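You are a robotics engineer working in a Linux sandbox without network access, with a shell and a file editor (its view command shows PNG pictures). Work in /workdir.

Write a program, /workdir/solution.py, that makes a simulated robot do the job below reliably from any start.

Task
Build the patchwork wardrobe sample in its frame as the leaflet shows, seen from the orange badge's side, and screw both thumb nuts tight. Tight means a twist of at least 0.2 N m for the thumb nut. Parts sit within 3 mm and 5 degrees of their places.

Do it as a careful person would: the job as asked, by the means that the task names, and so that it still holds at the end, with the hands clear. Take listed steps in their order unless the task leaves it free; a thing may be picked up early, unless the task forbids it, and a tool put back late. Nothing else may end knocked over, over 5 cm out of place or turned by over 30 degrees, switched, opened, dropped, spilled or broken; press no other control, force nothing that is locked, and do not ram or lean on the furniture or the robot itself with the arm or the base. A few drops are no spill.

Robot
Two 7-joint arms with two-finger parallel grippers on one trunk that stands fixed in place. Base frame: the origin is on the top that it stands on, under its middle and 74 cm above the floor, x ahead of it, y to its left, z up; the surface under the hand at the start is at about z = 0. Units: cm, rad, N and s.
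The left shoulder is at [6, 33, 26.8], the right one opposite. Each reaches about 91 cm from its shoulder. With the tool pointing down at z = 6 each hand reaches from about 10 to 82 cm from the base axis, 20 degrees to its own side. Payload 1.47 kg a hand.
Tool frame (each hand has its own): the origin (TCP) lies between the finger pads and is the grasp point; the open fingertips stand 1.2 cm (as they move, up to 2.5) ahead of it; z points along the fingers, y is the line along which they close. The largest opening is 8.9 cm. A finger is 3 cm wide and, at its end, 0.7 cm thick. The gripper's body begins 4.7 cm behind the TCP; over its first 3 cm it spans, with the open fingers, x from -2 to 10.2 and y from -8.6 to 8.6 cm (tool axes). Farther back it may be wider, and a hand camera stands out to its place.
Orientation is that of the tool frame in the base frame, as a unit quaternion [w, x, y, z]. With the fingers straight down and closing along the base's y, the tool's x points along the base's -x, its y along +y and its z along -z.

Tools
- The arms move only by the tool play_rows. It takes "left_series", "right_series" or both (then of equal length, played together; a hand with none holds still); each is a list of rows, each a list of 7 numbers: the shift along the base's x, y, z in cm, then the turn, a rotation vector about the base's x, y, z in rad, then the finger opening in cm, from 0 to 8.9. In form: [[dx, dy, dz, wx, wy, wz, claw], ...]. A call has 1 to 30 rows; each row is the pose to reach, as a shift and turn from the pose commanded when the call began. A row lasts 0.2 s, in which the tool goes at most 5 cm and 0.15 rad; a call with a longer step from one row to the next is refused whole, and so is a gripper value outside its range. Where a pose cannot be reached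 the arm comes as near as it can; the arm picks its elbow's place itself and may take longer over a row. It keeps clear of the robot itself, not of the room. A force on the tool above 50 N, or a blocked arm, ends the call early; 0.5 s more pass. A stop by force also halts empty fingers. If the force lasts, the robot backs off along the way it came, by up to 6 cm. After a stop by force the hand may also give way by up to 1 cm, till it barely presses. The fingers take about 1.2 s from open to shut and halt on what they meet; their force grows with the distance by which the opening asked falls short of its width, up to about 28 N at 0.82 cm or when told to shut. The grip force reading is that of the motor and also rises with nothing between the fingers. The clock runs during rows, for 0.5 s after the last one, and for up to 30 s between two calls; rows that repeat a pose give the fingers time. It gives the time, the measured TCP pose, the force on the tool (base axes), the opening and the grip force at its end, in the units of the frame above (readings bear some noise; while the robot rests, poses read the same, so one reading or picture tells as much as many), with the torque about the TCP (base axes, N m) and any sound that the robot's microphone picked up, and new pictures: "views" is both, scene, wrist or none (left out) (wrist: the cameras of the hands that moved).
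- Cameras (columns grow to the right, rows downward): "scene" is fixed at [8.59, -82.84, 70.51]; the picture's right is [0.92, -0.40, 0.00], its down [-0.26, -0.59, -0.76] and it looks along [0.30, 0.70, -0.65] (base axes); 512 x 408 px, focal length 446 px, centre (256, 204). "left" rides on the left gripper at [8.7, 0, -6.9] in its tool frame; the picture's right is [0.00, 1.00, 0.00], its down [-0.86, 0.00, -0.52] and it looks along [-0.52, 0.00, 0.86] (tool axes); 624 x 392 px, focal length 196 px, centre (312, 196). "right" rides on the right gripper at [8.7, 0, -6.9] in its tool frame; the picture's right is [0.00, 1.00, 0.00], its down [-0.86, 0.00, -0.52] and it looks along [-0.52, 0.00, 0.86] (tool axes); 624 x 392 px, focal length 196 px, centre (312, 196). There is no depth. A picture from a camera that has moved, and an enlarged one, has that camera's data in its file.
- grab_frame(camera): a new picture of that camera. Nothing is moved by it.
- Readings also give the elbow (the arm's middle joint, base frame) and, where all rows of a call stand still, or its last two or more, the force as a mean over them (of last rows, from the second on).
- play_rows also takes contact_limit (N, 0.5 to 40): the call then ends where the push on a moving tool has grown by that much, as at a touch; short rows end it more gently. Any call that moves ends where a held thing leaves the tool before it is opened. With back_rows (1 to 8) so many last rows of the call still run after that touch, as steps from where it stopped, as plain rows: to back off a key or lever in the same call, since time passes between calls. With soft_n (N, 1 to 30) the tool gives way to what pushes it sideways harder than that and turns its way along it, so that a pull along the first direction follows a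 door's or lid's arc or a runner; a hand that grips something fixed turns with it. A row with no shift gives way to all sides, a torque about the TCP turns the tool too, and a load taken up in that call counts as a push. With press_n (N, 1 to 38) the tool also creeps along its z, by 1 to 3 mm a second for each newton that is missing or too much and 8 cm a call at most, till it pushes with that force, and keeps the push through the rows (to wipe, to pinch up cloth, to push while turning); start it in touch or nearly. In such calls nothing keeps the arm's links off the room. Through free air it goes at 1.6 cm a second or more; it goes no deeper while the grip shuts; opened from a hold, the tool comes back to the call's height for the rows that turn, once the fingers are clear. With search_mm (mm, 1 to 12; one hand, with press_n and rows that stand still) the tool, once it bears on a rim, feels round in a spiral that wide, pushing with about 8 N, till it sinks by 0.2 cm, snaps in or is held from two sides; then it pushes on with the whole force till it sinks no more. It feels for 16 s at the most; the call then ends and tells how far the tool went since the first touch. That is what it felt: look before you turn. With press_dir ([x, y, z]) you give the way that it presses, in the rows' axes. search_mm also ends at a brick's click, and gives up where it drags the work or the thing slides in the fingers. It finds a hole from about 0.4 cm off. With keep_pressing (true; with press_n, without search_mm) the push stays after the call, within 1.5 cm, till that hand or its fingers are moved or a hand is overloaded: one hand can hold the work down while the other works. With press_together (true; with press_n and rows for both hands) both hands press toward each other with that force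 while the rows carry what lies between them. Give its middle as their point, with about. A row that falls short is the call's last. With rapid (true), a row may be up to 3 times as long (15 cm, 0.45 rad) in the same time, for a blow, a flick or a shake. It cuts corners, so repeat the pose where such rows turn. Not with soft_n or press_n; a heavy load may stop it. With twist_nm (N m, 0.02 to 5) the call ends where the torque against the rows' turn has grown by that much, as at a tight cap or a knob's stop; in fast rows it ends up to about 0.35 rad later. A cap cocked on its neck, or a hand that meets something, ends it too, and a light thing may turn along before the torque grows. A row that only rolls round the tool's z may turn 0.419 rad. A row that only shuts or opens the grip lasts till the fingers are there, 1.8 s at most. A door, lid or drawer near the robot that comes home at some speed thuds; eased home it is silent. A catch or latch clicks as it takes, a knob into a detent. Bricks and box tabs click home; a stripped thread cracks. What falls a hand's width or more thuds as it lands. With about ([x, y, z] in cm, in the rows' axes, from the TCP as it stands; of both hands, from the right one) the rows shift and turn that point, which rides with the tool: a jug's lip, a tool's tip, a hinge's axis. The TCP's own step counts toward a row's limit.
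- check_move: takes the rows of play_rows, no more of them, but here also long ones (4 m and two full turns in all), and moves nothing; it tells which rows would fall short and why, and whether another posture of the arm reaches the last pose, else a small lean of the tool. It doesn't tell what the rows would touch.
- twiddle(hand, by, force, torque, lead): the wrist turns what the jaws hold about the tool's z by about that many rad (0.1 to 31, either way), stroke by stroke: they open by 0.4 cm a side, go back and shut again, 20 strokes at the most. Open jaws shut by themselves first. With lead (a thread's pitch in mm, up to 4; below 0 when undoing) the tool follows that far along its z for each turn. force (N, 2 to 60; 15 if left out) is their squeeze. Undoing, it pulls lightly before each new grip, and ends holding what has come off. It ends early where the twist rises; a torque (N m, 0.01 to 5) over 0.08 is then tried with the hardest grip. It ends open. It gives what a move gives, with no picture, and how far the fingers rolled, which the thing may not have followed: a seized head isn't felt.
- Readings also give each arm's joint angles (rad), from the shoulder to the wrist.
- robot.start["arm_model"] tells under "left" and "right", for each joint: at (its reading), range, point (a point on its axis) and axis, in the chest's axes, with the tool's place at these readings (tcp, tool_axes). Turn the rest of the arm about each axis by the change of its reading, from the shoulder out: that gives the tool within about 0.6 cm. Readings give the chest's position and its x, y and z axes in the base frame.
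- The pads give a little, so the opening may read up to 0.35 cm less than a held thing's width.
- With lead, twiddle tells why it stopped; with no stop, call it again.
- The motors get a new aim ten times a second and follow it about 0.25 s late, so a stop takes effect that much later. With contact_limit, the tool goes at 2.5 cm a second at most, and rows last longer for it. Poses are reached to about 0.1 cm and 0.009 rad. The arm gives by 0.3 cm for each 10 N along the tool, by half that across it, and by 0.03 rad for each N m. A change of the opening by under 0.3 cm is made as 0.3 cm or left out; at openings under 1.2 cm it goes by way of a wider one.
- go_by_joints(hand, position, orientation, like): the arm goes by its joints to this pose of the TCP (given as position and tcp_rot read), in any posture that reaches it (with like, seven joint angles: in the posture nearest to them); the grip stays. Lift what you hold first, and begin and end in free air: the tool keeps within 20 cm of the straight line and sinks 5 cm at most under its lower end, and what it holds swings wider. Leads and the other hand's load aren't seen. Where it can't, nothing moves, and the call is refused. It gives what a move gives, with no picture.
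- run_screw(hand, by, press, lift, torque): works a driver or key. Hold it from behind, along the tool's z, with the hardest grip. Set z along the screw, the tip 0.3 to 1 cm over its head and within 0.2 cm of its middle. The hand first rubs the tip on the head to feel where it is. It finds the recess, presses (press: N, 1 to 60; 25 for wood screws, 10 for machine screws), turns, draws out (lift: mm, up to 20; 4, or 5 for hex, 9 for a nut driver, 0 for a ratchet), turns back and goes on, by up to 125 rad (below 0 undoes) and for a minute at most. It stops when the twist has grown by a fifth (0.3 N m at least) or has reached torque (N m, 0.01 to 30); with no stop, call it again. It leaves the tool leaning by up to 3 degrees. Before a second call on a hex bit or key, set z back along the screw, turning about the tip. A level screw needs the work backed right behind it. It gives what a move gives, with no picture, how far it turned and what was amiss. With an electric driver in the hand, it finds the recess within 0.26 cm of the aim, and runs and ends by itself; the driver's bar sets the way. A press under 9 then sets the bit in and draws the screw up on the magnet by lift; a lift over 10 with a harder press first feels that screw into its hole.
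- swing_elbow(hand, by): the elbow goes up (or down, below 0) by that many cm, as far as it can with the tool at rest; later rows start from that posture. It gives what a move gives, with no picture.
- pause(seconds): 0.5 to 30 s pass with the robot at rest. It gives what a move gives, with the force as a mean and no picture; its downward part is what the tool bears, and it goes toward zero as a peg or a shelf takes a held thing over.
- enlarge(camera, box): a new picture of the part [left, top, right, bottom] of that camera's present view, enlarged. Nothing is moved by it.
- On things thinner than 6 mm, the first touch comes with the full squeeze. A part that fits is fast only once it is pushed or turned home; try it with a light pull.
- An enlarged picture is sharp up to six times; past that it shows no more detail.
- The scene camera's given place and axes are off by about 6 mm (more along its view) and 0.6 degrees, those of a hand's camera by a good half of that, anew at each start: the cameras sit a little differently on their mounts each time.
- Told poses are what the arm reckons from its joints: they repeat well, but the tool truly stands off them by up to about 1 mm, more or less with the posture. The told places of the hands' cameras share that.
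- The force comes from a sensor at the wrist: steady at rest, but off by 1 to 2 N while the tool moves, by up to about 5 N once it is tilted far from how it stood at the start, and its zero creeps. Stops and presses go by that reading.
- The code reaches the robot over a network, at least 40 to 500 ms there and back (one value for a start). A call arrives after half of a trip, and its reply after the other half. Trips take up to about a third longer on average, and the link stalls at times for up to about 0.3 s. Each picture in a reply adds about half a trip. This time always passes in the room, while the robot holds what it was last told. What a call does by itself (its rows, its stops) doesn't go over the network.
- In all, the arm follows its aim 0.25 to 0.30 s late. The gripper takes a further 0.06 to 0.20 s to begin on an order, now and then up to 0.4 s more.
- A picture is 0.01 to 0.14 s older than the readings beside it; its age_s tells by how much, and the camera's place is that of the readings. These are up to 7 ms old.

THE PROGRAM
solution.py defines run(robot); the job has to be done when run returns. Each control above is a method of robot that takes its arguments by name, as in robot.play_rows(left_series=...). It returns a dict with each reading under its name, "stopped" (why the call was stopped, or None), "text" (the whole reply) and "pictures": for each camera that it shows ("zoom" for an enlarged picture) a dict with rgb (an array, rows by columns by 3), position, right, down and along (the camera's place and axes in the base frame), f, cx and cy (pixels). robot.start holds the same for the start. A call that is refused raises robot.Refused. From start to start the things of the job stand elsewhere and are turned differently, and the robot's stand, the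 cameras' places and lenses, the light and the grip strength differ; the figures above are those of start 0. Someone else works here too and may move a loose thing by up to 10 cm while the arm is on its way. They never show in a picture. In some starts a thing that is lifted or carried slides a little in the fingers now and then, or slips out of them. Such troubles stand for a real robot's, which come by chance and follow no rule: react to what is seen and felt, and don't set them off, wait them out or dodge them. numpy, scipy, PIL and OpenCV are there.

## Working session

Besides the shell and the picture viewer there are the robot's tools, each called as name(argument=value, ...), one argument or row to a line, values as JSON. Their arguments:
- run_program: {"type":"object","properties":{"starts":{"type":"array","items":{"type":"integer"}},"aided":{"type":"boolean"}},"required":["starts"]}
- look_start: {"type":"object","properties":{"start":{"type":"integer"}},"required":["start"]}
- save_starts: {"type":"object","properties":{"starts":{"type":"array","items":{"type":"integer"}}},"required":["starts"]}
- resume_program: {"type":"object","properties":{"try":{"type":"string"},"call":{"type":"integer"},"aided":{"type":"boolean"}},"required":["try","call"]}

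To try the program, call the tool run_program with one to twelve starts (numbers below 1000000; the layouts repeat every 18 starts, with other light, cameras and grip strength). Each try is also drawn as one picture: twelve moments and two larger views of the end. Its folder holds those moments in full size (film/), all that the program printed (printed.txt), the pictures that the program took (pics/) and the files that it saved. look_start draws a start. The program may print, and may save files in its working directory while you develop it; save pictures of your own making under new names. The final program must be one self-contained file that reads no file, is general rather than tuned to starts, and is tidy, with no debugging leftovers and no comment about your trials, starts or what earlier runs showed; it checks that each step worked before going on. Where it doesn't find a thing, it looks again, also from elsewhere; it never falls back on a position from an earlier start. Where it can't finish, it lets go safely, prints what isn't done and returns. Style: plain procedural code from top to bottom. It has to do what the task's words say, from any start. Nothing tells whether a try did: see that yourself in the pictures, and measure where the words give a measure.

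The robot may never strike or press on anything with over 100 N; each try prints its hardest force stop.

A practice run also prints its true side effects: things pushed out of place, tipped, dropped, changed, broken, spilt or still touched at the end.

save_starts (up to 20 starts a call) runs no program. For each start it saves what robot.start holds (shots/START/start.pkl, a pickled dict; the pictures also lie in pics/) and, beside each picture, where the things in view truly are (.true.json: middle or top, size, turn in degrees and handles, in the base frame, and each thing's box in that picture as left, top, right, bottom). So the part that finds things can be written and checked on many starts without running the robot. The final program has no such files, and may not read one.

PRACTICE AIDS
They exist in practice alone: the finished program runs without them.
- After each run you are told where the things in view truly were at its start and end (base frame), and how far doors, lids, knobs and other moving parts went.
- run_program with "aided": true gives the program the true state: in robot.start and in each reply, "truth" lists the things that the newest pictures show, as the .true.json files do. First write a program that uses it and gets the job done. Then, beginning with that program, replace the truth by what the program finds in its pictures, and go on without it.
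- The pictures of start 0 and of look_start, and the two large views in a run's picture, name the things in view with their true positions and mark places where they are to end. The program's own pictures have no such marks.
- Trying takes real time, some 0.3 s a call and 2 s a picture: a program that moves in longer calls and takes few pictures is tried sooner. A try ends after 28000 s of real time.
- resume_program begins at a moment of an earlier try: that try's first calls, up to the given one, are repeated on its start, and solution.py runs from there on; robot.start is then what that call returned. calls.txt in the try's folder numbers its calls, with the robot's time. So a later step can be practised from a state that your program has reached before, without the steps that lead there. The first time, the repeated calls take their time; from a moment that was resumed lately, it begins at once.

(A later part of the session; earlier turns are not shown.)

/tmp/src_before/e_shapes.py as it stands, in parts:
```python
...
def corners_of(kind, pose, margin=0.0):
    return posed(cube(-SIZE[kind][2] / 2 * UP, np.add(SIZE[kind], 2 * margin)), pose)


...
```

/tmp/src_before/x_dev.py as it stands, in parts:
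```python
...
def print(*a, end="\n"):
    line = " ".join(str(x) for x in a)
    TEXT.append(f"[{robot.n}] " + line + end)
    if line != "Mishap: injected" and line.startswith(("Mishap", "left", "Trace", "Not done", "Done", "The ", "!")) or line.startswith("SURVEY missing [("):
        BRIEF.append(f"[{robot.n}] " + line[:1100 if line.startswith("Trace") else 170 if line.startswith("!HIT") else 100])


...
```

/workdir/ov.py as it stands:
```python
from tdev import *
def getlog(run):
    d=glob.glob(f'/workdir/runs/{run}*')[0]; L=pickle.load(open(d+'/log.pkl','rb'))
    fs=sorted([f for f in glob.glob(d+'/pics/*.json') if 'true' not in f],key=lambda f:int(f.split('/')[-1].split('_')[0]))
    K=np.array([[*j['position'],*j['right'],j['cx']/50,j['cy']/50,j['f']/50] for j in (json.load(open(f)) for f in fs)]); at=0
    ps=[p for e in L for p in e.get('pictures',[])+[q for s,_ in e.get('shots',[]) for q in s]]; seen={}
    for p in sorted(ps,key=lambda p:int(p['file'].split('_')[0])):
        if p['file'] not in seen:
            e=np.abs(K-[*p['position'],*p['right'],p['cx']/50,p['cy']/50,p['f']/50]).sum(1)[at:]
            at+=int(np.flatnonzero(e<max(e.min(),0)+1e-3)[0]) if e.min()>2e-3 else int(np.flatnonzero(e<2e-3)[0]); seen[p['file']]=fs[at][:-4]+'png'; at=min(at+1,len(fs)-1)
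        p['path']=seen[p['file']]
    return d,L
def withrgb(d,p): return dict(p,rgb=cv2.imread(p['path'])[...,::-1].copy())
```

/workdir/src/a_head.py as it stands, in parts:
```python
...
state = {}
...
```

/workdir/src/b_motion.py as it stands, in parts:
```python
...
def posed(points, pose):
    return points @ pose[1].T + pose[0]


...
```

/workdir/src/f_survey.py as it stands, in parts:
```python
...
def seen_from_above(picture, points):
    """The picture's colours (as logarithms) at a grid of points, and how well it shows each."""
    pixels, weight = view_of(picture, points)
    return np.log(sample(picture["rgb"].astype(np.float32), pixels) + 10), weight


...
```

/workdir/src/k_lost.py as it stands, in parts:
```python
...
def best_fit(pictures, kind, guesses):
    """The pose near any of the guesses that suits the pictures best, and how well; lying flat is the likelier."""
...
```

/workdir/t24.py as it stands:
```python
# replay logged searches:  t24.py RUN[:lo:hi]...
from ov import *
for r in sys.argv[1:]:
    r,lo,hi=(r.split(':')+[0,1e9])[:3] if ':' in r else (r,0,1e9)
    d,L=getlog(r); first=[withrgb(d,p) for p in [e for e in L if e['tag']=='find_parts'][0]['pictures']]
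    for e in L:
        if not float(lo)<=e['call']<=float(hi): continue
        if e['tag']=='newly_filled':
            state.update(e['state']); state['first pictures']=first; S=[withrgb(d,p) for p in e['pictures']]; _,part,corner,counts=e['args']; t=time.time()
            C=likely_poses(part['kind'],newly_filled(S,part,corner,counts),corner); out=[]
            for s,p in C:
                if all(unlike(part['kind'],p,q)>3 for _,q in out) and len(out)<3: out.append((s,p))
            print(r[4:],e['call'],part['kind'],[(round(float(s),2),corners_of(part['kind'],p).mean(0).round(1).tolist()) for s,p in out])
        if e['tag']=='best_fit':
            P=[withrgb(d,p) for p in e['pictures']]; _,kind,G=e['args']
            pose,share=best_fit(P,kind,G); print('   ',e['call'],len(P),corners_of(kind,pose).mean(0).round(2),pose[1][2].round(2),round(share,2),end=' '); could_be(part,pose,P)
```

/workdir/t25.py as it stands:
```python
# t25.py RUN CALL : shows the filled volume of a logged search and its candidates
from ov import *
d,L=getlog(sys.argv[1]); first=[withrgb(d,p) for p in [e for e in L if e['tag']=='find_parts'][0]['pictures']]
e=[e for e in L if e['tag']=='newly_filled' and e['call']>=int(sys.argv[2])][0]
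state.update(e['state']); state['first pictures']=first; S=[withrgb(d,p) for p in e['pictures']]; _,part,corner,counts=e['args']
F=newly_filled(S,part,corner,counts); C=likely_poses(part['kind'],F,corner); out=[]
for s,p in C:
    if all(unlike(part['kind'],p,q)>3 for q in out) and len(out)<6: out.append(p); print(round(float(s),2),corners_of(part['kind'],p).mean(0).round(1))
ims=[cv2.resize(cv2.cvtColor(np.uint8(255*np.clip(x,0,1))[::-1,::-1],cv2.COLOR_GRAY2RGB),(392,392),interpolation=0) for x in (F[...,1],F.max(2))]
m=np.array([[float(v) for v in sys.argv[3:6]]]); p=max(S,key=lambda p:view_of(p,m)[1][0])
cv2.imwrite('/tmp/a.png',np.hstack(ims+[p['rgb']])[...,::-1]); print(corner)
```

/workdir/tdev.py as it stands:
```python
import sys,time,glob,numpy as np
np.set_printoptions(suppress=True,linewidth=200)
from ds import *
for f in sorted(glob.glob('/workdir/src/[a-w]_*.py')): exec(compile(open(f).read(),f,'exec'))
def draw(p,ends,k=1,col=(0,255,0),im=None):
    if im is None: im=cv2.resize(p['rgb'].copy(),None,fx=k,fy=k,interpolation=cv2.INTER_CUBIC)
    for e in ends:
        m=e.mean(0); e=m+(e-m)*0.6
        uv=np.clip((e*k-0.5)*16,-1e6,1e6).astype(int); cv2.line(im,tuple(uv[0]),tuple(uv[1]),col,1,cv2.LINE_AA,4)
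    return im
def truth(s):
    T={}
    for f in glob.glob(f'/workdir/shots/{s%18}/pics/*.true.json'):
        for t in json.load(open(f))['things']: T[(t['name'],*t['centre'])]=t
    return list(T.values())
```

resume_program(
  try="034_start133",
  call=462,
)

```text
start 133: the program ran to its end; ended at 4209 s after 2049 calls; force stops 0; side effects: none; picture: runs/036_start133/film.png
truly, at the start (base frame, cm): grooved stile middle [51.9, 34.3, 10.6], turned -82.0 degrees; grooved stile middle [38.8, -55.1, 10.6], turned -72.0 degrees; tall panel middle [52.6, 22.5, 4.0], turned -74.0 degrees; trim strip middle [17.2, 16.8, 0.6], turned -69.0 degrees; medium panel middle [28.5, -40.7, 2.8], turned -92.0 degrees; trim strip middle [22.7, 1.8, 0.6], turned -113.0 degrees; low panel middle [17.1, -28.0, 1.4], turned -83.0 degrees; medium panel middle [48.0, 21.2, 2.8], turned -74.0 degrees; trim strip middle [23.1, -24.1, 0.6], turned -92.0 degrees; tall panel middle [38.1, -41.1, 4.0], turned -92.0 degrees; trim strip middle [54.9, -10.6, 0.6], turned -3.0 degrees; low panel middle [18.6, 37.8, 1.4], turned 177.0 degrees; medium panel middle [43.4, 19.8, 2.8], turned -74.0 degrees; trim strip middle [18.4, -10.4, 0.6], turned -107.0 degrees; low panel middle [34.2, 17.2, 2.0], turned -74.0 degrees; trim strip middle [10.4, 6.1, 0.6], turned 96.0 degrees
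truly, at the end (base frame, cm): grooved stile middle [40.5, -5.0, 11.6], turned -90.0 degrees; grooved stile middle [40.5, -17.0, 11.6], turned -90.0 degrees; tall panel middle [40.5, 1.0, 7.4], turned -90.0 degrees; trim strip middle [40.5, -11.0, 9.0], turned -90.0 degrees; medium panel middle [40.5, 1.0, 14.2], turned 90.0 degrees; trim strip middle [40.6, 1.0, 11.4], turned -90.0 degrees; low panel middle [17.1, -28.0, 1.4], turned -83.0 degrees; medium panel middle [40.5, -10.9, 6.2], turned -90.0 degrees; trim strip middle [40.6, -11.0, 17.0], turned -90.0 degrees; tall panel middle [40.6, -11.0, 13.0], turned -90.0 degrees; trim strip middle [40.5, -22.9, 9.0], turned 90.0 degrees; low panel middle [18.6, 37.8, 1.4], turned 177.0 degrees; medium panel middle [40.5, -22.9, 6.2], turned -90.0 degrees; trim strip middle [34.0, -28.6, 2.0], turned 49.0 degrees; low panel middle [40.5, -22.9, 11.0], turned -90.0 degrees; tall panel middle [33.2, -43.0, 4.0], turned -92.0 degrees
[530] ! SEARCH medium [ 26.  -41.4   2.1] [ 0.   -1.   -0.01] 0.84 0.0
[531] !PLAN ('medium', 'brown', 1) right [ 28.1 -42.1   2.1] 2.2 hand_over 861.3
[543] Mishap: the right hand did not get to [33. -3. 38.]: stopped in row 1 (right hand): the held thing l
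[616] ! SEARCH medium [ 25.  -44.4   2. ] [-0.01 -1.   -0.02] 0.86 0.0
[617] !PLAN ('medium', 'brown', 1) right [ 27.  -45.3   2.1] 2.0 hand_over 970.3
[632] ! OVER medium [ 0.13  0.03 -0.03] [ 0.    0.03 -0.02] [0.93 0.43 0.38 0.3  0.28]
[645] Mishap: the way down to the table is blocked
[691] Mishap: the left hand did not get to [30. -0. 28.]: stopped in row 11 (left hand): the held thing le
[762] ! SEARCH strip [23.9 -6.1  0.5] [-0.  0. -1.] 0.82 0.0
[779] Mishap: the right hand did not get to [30. -0. 28.]: stopped in row 4 (right hand): the held thing l
[855] ! SEARCH strip [34.1 -9.9  1.9] [-0.03  1.    0.05] 0.66 0.0
[868] ! SEARCH strip [ 37.9 -41.4   0.8] [ 0.   -0.96 -0.28] 0.55 0.0
[879] ! SEARCH strip [31.2 -7.   7.4] [ 0.99  0.01 -0.13] 0.42 0.0
[893] ! SEARCH strip [38.8 17.9 -0.1] [-0.01  0.16 -0.99] 0.59 0.0
[906] ! SEARCH strip [52.6 22.9  0.6] [0.01 0.86 0.51] 0.57 0.0
[920] ! SEARCH strip [34.1 -9.9  2. ] [ 0.02  1.   -0.06] 0.65 0.0
[979] !PLAN ('strip', 'brass', -1) right [34.6 -9.4  2. ] 4.9 hand_over 1586.3
[995] ! OVER strip [-0.04  0.05  0.04] [ 0.    0.01 -0.  ] [0.93 0.64 0.55 0.6  0.61]
[1003] Mishap: the left hand did not get to [20. -2. 12.]: stopped in row 12 (left hand): the held thing le
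[1076] ! SEARCH strip [48.  21.6  0.6] [ 0.   -0.85 -0.53] 0.56 0.0
[1089] ! SEARCH strip [ 37.9 -41.4   0.8] [0.01 0.96 0.29] 0.54 0.0
[1102] ! SEARCH strip [ 40.  -10.8   2.5] [ 0.01  1.   -0.06] 0.55 1.0
[1117] ! SEARCH strip [48.1 20.5  0.7] [-0.  0.  1.] 0.61 0.0
[1130] ! SEARCH strip [47.8 21.5  0.7] [-0.  0. -1.] 0.61 0.0
...
[2346] ! SEARCH strip [48.  21.6  0.6] [0.01 0.85 0.52] 0.6 0.0
[2359] ! SEARCH strip [53.6 22.1  0.7] [ 0. -0.  1.] 0.64 0.0
[2373] ! SEARCH strip [52.6 22.9  0.6] [ 0.01 -0.85 -0.52] 0.62 0.0
[2382] Mishap: the fingers met something on their way to the strip
[2452] Mishap: the fingers met something on their way to the strip
[2511] Not done: brass strip (right), white low (left), dark low (middle), red tall (right), metal rail (mi
```

```bash
cd /workdir; grep "twiddle\|UNWIND" $(ls -d runs/* | tail -1)/dev.txt | cut -c1-220
```

```text
[843] UNWIND right [-0.644, -0.237, -0.805, 1.649, -0.171, 1.655, 0.152] None
[881] UNWIND left [0.866, -0.155, 0.115, 1.656, 0.021, 1.635, -0.012] None
[1635] UNWIND right [-0.644, -0.237, -0.803, 1.651, -0.173, 1.655, 0.154] None
[1978] UNWIND left [0.347, -0.154, -0.209, 1.649, -0.028, 1.646, 0.023] None
[2443] UNWIND left [-0.3, -0.192, -0.623, 1.649, -0.108, 1.649, 0.098] None
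```

```bash
cd /workdir; grep -v "CANNOT\|ELBOW" runs/036_start133/dev.txt | awk -F'[][]' '($2>=632 && $2<660) || ($2>=995 && $2<1420)' | cut -c1-150; python3 t25.py 036_start133 1004 34 -28.6 2
```

```text
[632] ! OVER medium [ 0.13  0.03 -0.03] [ 0.    0.03 -0.02] [0.93 0.43 0.38 0.3  0.28]
[635]   over None [0.0, -0.2, 0.5] [0.9, 0.5, -0.3] 1.01
[643] HELD medium [-0.188  0.021  0.038  0.002 -0.017  0.004] 0.96 0.96
[645]   down 1.15 [ 0.01 -0.01] [0.0, 0.0, -0.2] stopped in row 9 (left hand): the force on the tool changed by as much
[645] Mishap: the way down to the table is blocked
[652] HELD medium [ 0.171 -0.042  0.234 -0.001  0.115 -0.   ] 0.72 0.92
[654]   down 0.04 [ 0.01 -0.01] [0.3, -0.3, -0.1] stopped in row 14 (left hand): the force on the tool changed by as muc
[658] PLAN ('medium', 'brown', 1) left [17.   0.1  4.4] 1.2 set_in 1055.5
[995] ! OVER strip [-0.04  0.05  0.04] [ 0.    0.01 -0.  ] [0.93 0.64 0.55 0.6  0.61]
[998]   over None [0.8, 0.3, 0.3] [0.5, 0.5, -0.6] 1.01
[1003] SHORT [25.29 -1.32 34.07] [0.239, -0.6, 0.546, 2.239, 0.545, 1.258, 1.587] ['stopped in row 12 (left hand): the held thing left the tool; the c
[1003] Mishap: the left hand did not get to [20. -2. 12.]: stopped in row 12 (left hand): the held thing left the tool; the commanded pose is now the 
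[1076]   like [0.84 0.99 0.97 0.96] 9.9
[1076] ! SEARCH strip [48.  21.6  0.6] [ 0.   -0.85 -0.53] 0.56 0.0
[1076]   like [0.84 0.99 0.97 0.96] 9.9
[1089]   like [1.   0.92 0.91 1.  ] 7.2
[1089] ! SEARCH strip [ 37.9 -41.4   0.8] [0.01 0.96 0.29] 0.54 0.0
[1089]   like [1.   0.92 0.91 1.  ] 7.2
[1102]   like [0.53 0.62 0.51 0.56] -1.1
[1102] ! SEARCH strip [ 40.  -10.8   2.5] [ 0.01  1.   -0.06] 0.55 1.0
[1102]   like [0.53 0.62 0.51 0.56] -1.1
[1117]   like [0.99 0.96 0.9  0.95] 9.0
[1117] ! SEARCH strip [48.1 20.5  0.7] [-0.  0.  1.] 0.61 0.0
[1117]   like [0.99 0.96 0.9  0.95] 9.0
[1130]   like [1.   1.   0.91 0.93] 9.8
[1130] ! SEARCH strip [47.8 21.5  0.7] [-0.  0. -1.] 0.61 0.0
[1130]   like [1.   1.   0.91 0.93] 9.8
[1143]   like [0.86 0.95 0.84 0.97] 14.0
[1143] ! SEARCH strip [53.3 23.1  0.7] [ 0. -0.  1.] 0.68 0.0
[1143]   like [0.86 0.95 0.84 0.97] 14.0
[1145] PLAN ('strip', 'brass', -1) left [53.3 23.1  1.3] 1.7 set_in 1876.1
[1148] PART strip [ 0.24 -0.74 -0.06 -0.  ] [0.74] table
[1150] PART strip [-0.01  0.1   0.03 -0.  ] [0.58] table
[1150] Mishap: the strip is not where it was seen
[1222]   like [0.93 1.   0.97 0.99] 13.3
[1222] ! SEARCH strip [52.7 22.9  0.6] [-0.01  0.83 -0.55] 0.57 0.0
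[1222]   like [0.93 1.   0.97 0.99] 13.3
[1235]   like [1.   0.99 0.83 0.94] 9.1
[1235] ! SEARCH strip [48.2 20.6  0.1] [-0.01 -1.   -0.04] 0.56 0.0
[1235]   like [1.   0.99 0.83 0.94] 9.1
[1248]   like [1.   0.97 0.93 0.92] 5.6
[1248] ! SEARCH strip [38.8 17.9 -0. ] [-0.01 -0.17  0.98] 0.58 0.0
[1248]   like [1.   0.97 0.93 0.92] 5.6
[1261]   like [0.96 0.98 0.97 1.  ] 12.7
[1261] ! SEARCH strip [52.9 21.9  0.5] [ 0.01  0.84 -0.55] 0.63 0.0
[1261]   like [0.96 0.98 0.97 1.  ] 12.7
[1275]   like [0.98 0.95 0.9  0.96] 9.0
[1275] ! SEARCH strip [48.  20.5  0.7] [ 0.  0. -1.] 0.65 0.0
[1275]   like [0.98 0.95 0.9  0.96] 9.0
[1277] PLAN ('strip', 'brass', -1) left [48.  20.5  1.3] 1.7 set_in 2097.8
[1280] PART strip [ 0.    0.26 -0.05 -0.  ] [0.81] table
[1282] PART strip [ 0.04 -0.17  0.    0.01] [0.56] table
[1282] Mishap: the strip is not where it was seen
[1354]   like [0.92 1.   0.98 1.  ] 13.3
[1354] ! SEARCH strip [52.7 22.9  0.6] [0.01 0.85 0.53] 0.61 0.0
[1354]   like [0.92 1.   0.98 1.  ] 13.3
[1367]   like [0.86 1.   0.98 1.  ] 13.3
[1367] ! SEARCH strip [52.7 22.9  0.5] [-0.    0.84  0.55] 0.65 0.0
[1367]   like [0.86 1.   0.98 1.  ] 13.3
[1380]   like [1.   0.99 0.88 0.92] 5.6
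[1380] ! SEARCH strip [38.8 17.9  0.1] [-0.02  0.15 -0.99] 0.6 0.0
[1380]   like [1.   0.99 0.88 0.92] 5.6
[1393]   like [0.95 1.   0.98 0.97] 13.3
[1393] ! SEARCH strip [52.7 22.9  0.5] [0.01 0.85 0.53] 0.63 0.0
[1393]   like [0.95 1.   0.98 0.97] 13.3
[1407]   like [0.99 0.93 0.89 0.97] 9.0
[1407] ! SEARCH strip [48.  20.5  0.6] [ 0. -0.  1.] 0.67 0.0
[1407]   like [0.99 0.93 0.89 0.97] 9.0
[1409] PLAN ('strip', 'brass', -1) left [48.  20.5  1.2] 1.8 set_in 2323.1
[1412] PART strip [-0.22  0.82  0.01  0.  ] [0.63] table
[1414] PART strip [ 0.08  0.05 -0.01 -0.01] [0.49] table
[1414] Mishap: the strip is not where it was seen
0.52 [ 36.  -26.9   5.4]
0.38 [ 36.9 -23.7   5.5]
0.29 [ 36.2 -23.9   7. ]
0.29 [ 38.3 -23.5   1.9]
0.28 [  5.6 -24.8   5. ]
0.27 [ 37.6 -23.8   3.3]
[ -0.71 -27.32   0.  ]
```

View /tmp/a.png

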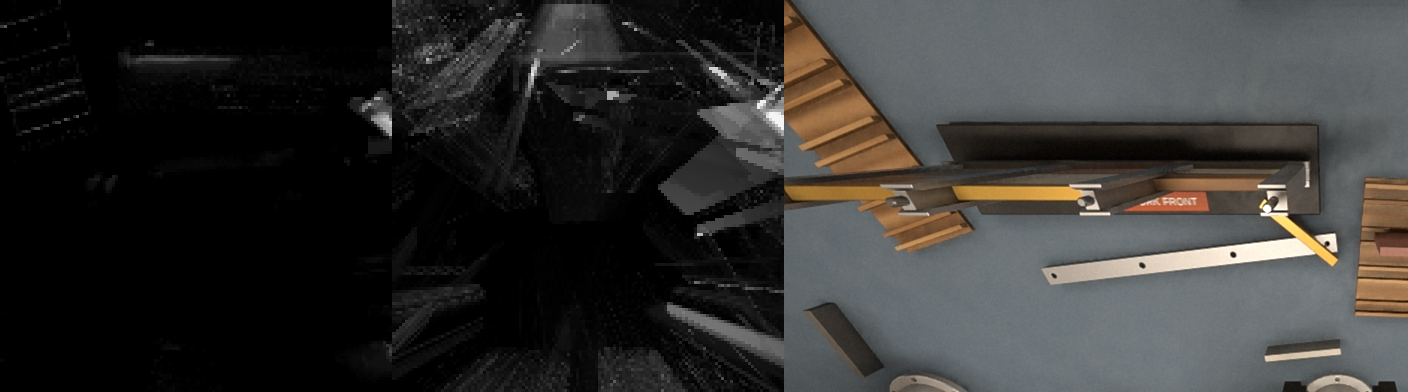

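```bash
cd /workdir; cat >> ov.py <<'E'
def firstpics(d,L):
    e=[e for e in L if e['tag']=='step'][-1]; P=e['state'].get('first pictures')
    if not P or 'path' not in P[0]: P=[e for e in L if e['tag']=='find_parts'][0]['pictures']
    return [withrgb(d,p) for p in P]
E
sed -i "s/first=\[withrgb(d,p) for p in \[e for e in L if e\['tag'\]=='find_parts'\]\[0\]\['pictures'\]\]/first=firstpics(d,L)/" t24.py t25.py; sed -i "s/if e\['tag'\]=='newly_filled' and e\['call'\]>=int(sys.argv\[2\])\]\[0\]/if e['tag']=='newly_filled' and e['call']>=int(sys.argv[2])][0]/" t25.py; python3 - <<'E'
from ov import *
d,L=getlog('036_start133')
for e in L:
    if 1004<e['call']<1150 and e['tag'] in('best_fit','newly_filled','find_parts'): print(e['call'],e['tag'],corners_of('strip',e['args'][2][0]).mean(0).round(1) if e['tag']=='best_fit' else '', len(e['pictures']))
E
python3 t25.py 036_start133 1004 48 21 2
```

```text
1064 find_parts  36
1064 newly_filled  36
1076 best_fit [45. 19.  1.] 4
1089 best_fit [ 38.2 -41.4   0.6] 4
1102 best_fit [ 34.2 -10.    1.9] 4
1117 best_fit [49.2 21.9  5.2] 4
1130 best_fit [49.8 20.1  5.3] 4
1143 best_fit [50.  19.   1.1] 4
0.64 [45. 19.  1.]
0.64 [49.2 21.9  5.2]
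0.64 [49.8 20.1  5.3]
0.6 [50.  19.   1.1]
0.59 [49.7 20.5  4.5]
0.59 [49.3 21.4  5.3]
[ -0.71 -27.32   0.  ]
```

View /tmp/a.png

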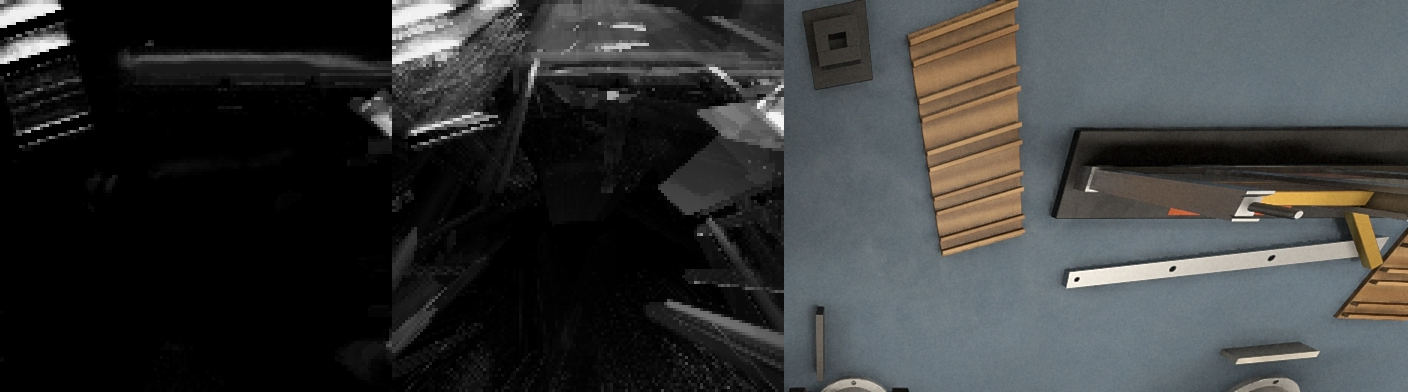

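```bash
cd /workdir; cat > /tmp/c.py <<'E'
import sys; sys.path.insert(0,'/workdir')
from ov import *
M=np.float32([[1, 0, 0], [-1, 1, 1], [0, -1, 0]])
for r in ('036_start133','034_start135','034_start126','034_start143','033_start114','032_start109','032_start107','032_start108'):
    d,L=getlog(r); n=0
    txt=open(d+'/dev.txt').read()
    import re
    for m in re.finditer(r'\[(\d+)\] ! SEARCH (\w+) \[(.*?)\] \[(.*?)\] ([\d.]+)',txt):
        c,kind,share=int(m[1]),m[2],float(m[5])
        es=[e for e in L if e['tag']=='best_fit' and e['call']==c]
        if not es or n>=3 or not(kind=='strip' and (share>0.75 or r[:3]=='036' and c in(1076,1089,1143))): continue
        e=es[0]; n+=r[:3]!='036'; state.update(e['state']); P=[withrgb(d,p) for p in e['pictures']]; pose,s=best_fit(P,kind,e['args'][2][-3:] if r[:3]=='036' else e['args'][2][:3])
        inner=posed(np.linspace([-4,0,-.6],[4,0,-.6],20),pose)
        print(r[4:],c,round(s,2),*[np.median(seen_from_above(v,inner[None])[0][0]-state['table'][v['hand']],axis=0).dot(M).round(2) for v in P[:4]])
E
python3 /tmp/c.py
```

```text
start133 762 0.82 [0.32 0.78 0.66] [0.28 0.7  0.69] [0.1  0.5  0.88]
start133 1076 0.56 [ 0.37  0.44 -0.66] [ 0.35  0.38 -0.23] [ 0.34  0.36 -0.01] [ 0.33  0.31 -0.28]
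start133 1089 0.54 [ 0.34  0.36 -0.09] [0.3  0.29 0.21] [0.32 0.31 0.03] [ 0.33  0.35 -0.16]
start133 1143 0.68 [ 0.37  0.52 -0.28] [ 0.39  0.47 -0.49] [ 0.37  0.38 -0.96] [ 0.38  0.45 -0.17]
start135 349 0.91 [0.35 0.8  0.18] [0.17 0.66 0.53] [0.07 0.09 0.63] [0.11 0.4  0.58]
start135 428 0.96 [0.19 0.57 0.56] [0.21 0.69 0.54]
start126 318 0.8 [0.22 0.6  0.55] [0.16 0.51 0.55] [0.14 0.46 0.68]
start126 681 0.87 [0.14 0.42 0.69] [0.29 0.71 0.52] [0.2  0.56 0.59] [0.14 0.32 0.64]
start114 2504 0.91 [0.3  0.75 0.47] [0.3  0.76 0.45] [0.22 0.64 0.6 ] [0.17 0.6  0.65]
start114 2650 0.78 [0.25 0.67 0.5 ] [0.11 0.48 0.69] [0.27 0.69 0.53] [0.3  0.77 0.49]
start109 1411 0.78 [0.13 0.47 0.45] [0.1  0.17 0.52] [0.12 0.39 0.56] [0.35 0.76 0.05]
start109 1533 0.91 [0.17 0.53 0.47] [0.1  0.33 0.56] [0.16 0.55 0.54] [0.22 0.7  0.48]
start107 580 0.95 [0.19 0.67 0.59] [0.19 0.65 0.6 ] [0.2  0.63 0.59]
start107 666 0.83 [0.35 0.81 0.23] [0.3  0.73 0.6 ] [0.08 0.31 0.85] [0.28 0.71 0.61]
start107 778 0.78 [0.35 0.8  0.16] [0.3  0.75 0.52] [0.09 0.28 0.87] [0.26 0.69 0.59]
start108 987 0.83 [0.19 0.56 0.64] [0.32 0.76 0.34] [0.14 0.59 0.7 ] [0.09 0.25 0.69]
start108 1102 0.86 [0.18 0.57 0.6 ] [0.1  0.37 0.68] [0.21 0.67 0.57]
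start108 1217 0.8 [0.34 0.78 0.38] [0.34 0.77 0.35] [0.14 0.59 0.71] [0.11 0.44 0.74]
```

```bash
cd /workdir && ls && wc -l src/*
```

```text
build.sh
calib.pkl
devlib.py
drill.sh
ds.py
e1.py
e2.py
e3.py
e4.py
e5.py
e6.py
e7.py
ed.py
fitdev.py
fits.pkl
layouts.txt
mk.sh
mkresume.py
mont.py
ov.py
pics
proto.py
refit.py
resume.pkl
runs
shots
solution.py
src
src_v1
start0
stitch.py
t1.py
t10.py
t11.py
t12.py
t13.py
t14.py
t15.py
t16.py
t17.py
t18.py
t19.py
t2.py
t20.py
t21.py
t22.py
t23.py
t24.py
t25.py
t26.py
t27.py
t28.py
t29.py
t3.py
t4.py
t5.py
t6.py
t7.py
t8.py
t9.py
tcal.py
tdev.py
    64 src/a_head.py
   288 src/b_motion.py
    51 src/c_camera.py
   105 src/d_edges.py
    86 src/e_shapes.py
   304 src/f_survey.py
   281 src/g_plan.py
   189 src/h_handle.py
   170 src/i_build.py
   301 src/k_lost.py
   203 src/m_right.py
   188 src/w_run.py
    94 src/x_dev.py
    55 src/y_drill.py
  2379 total
```

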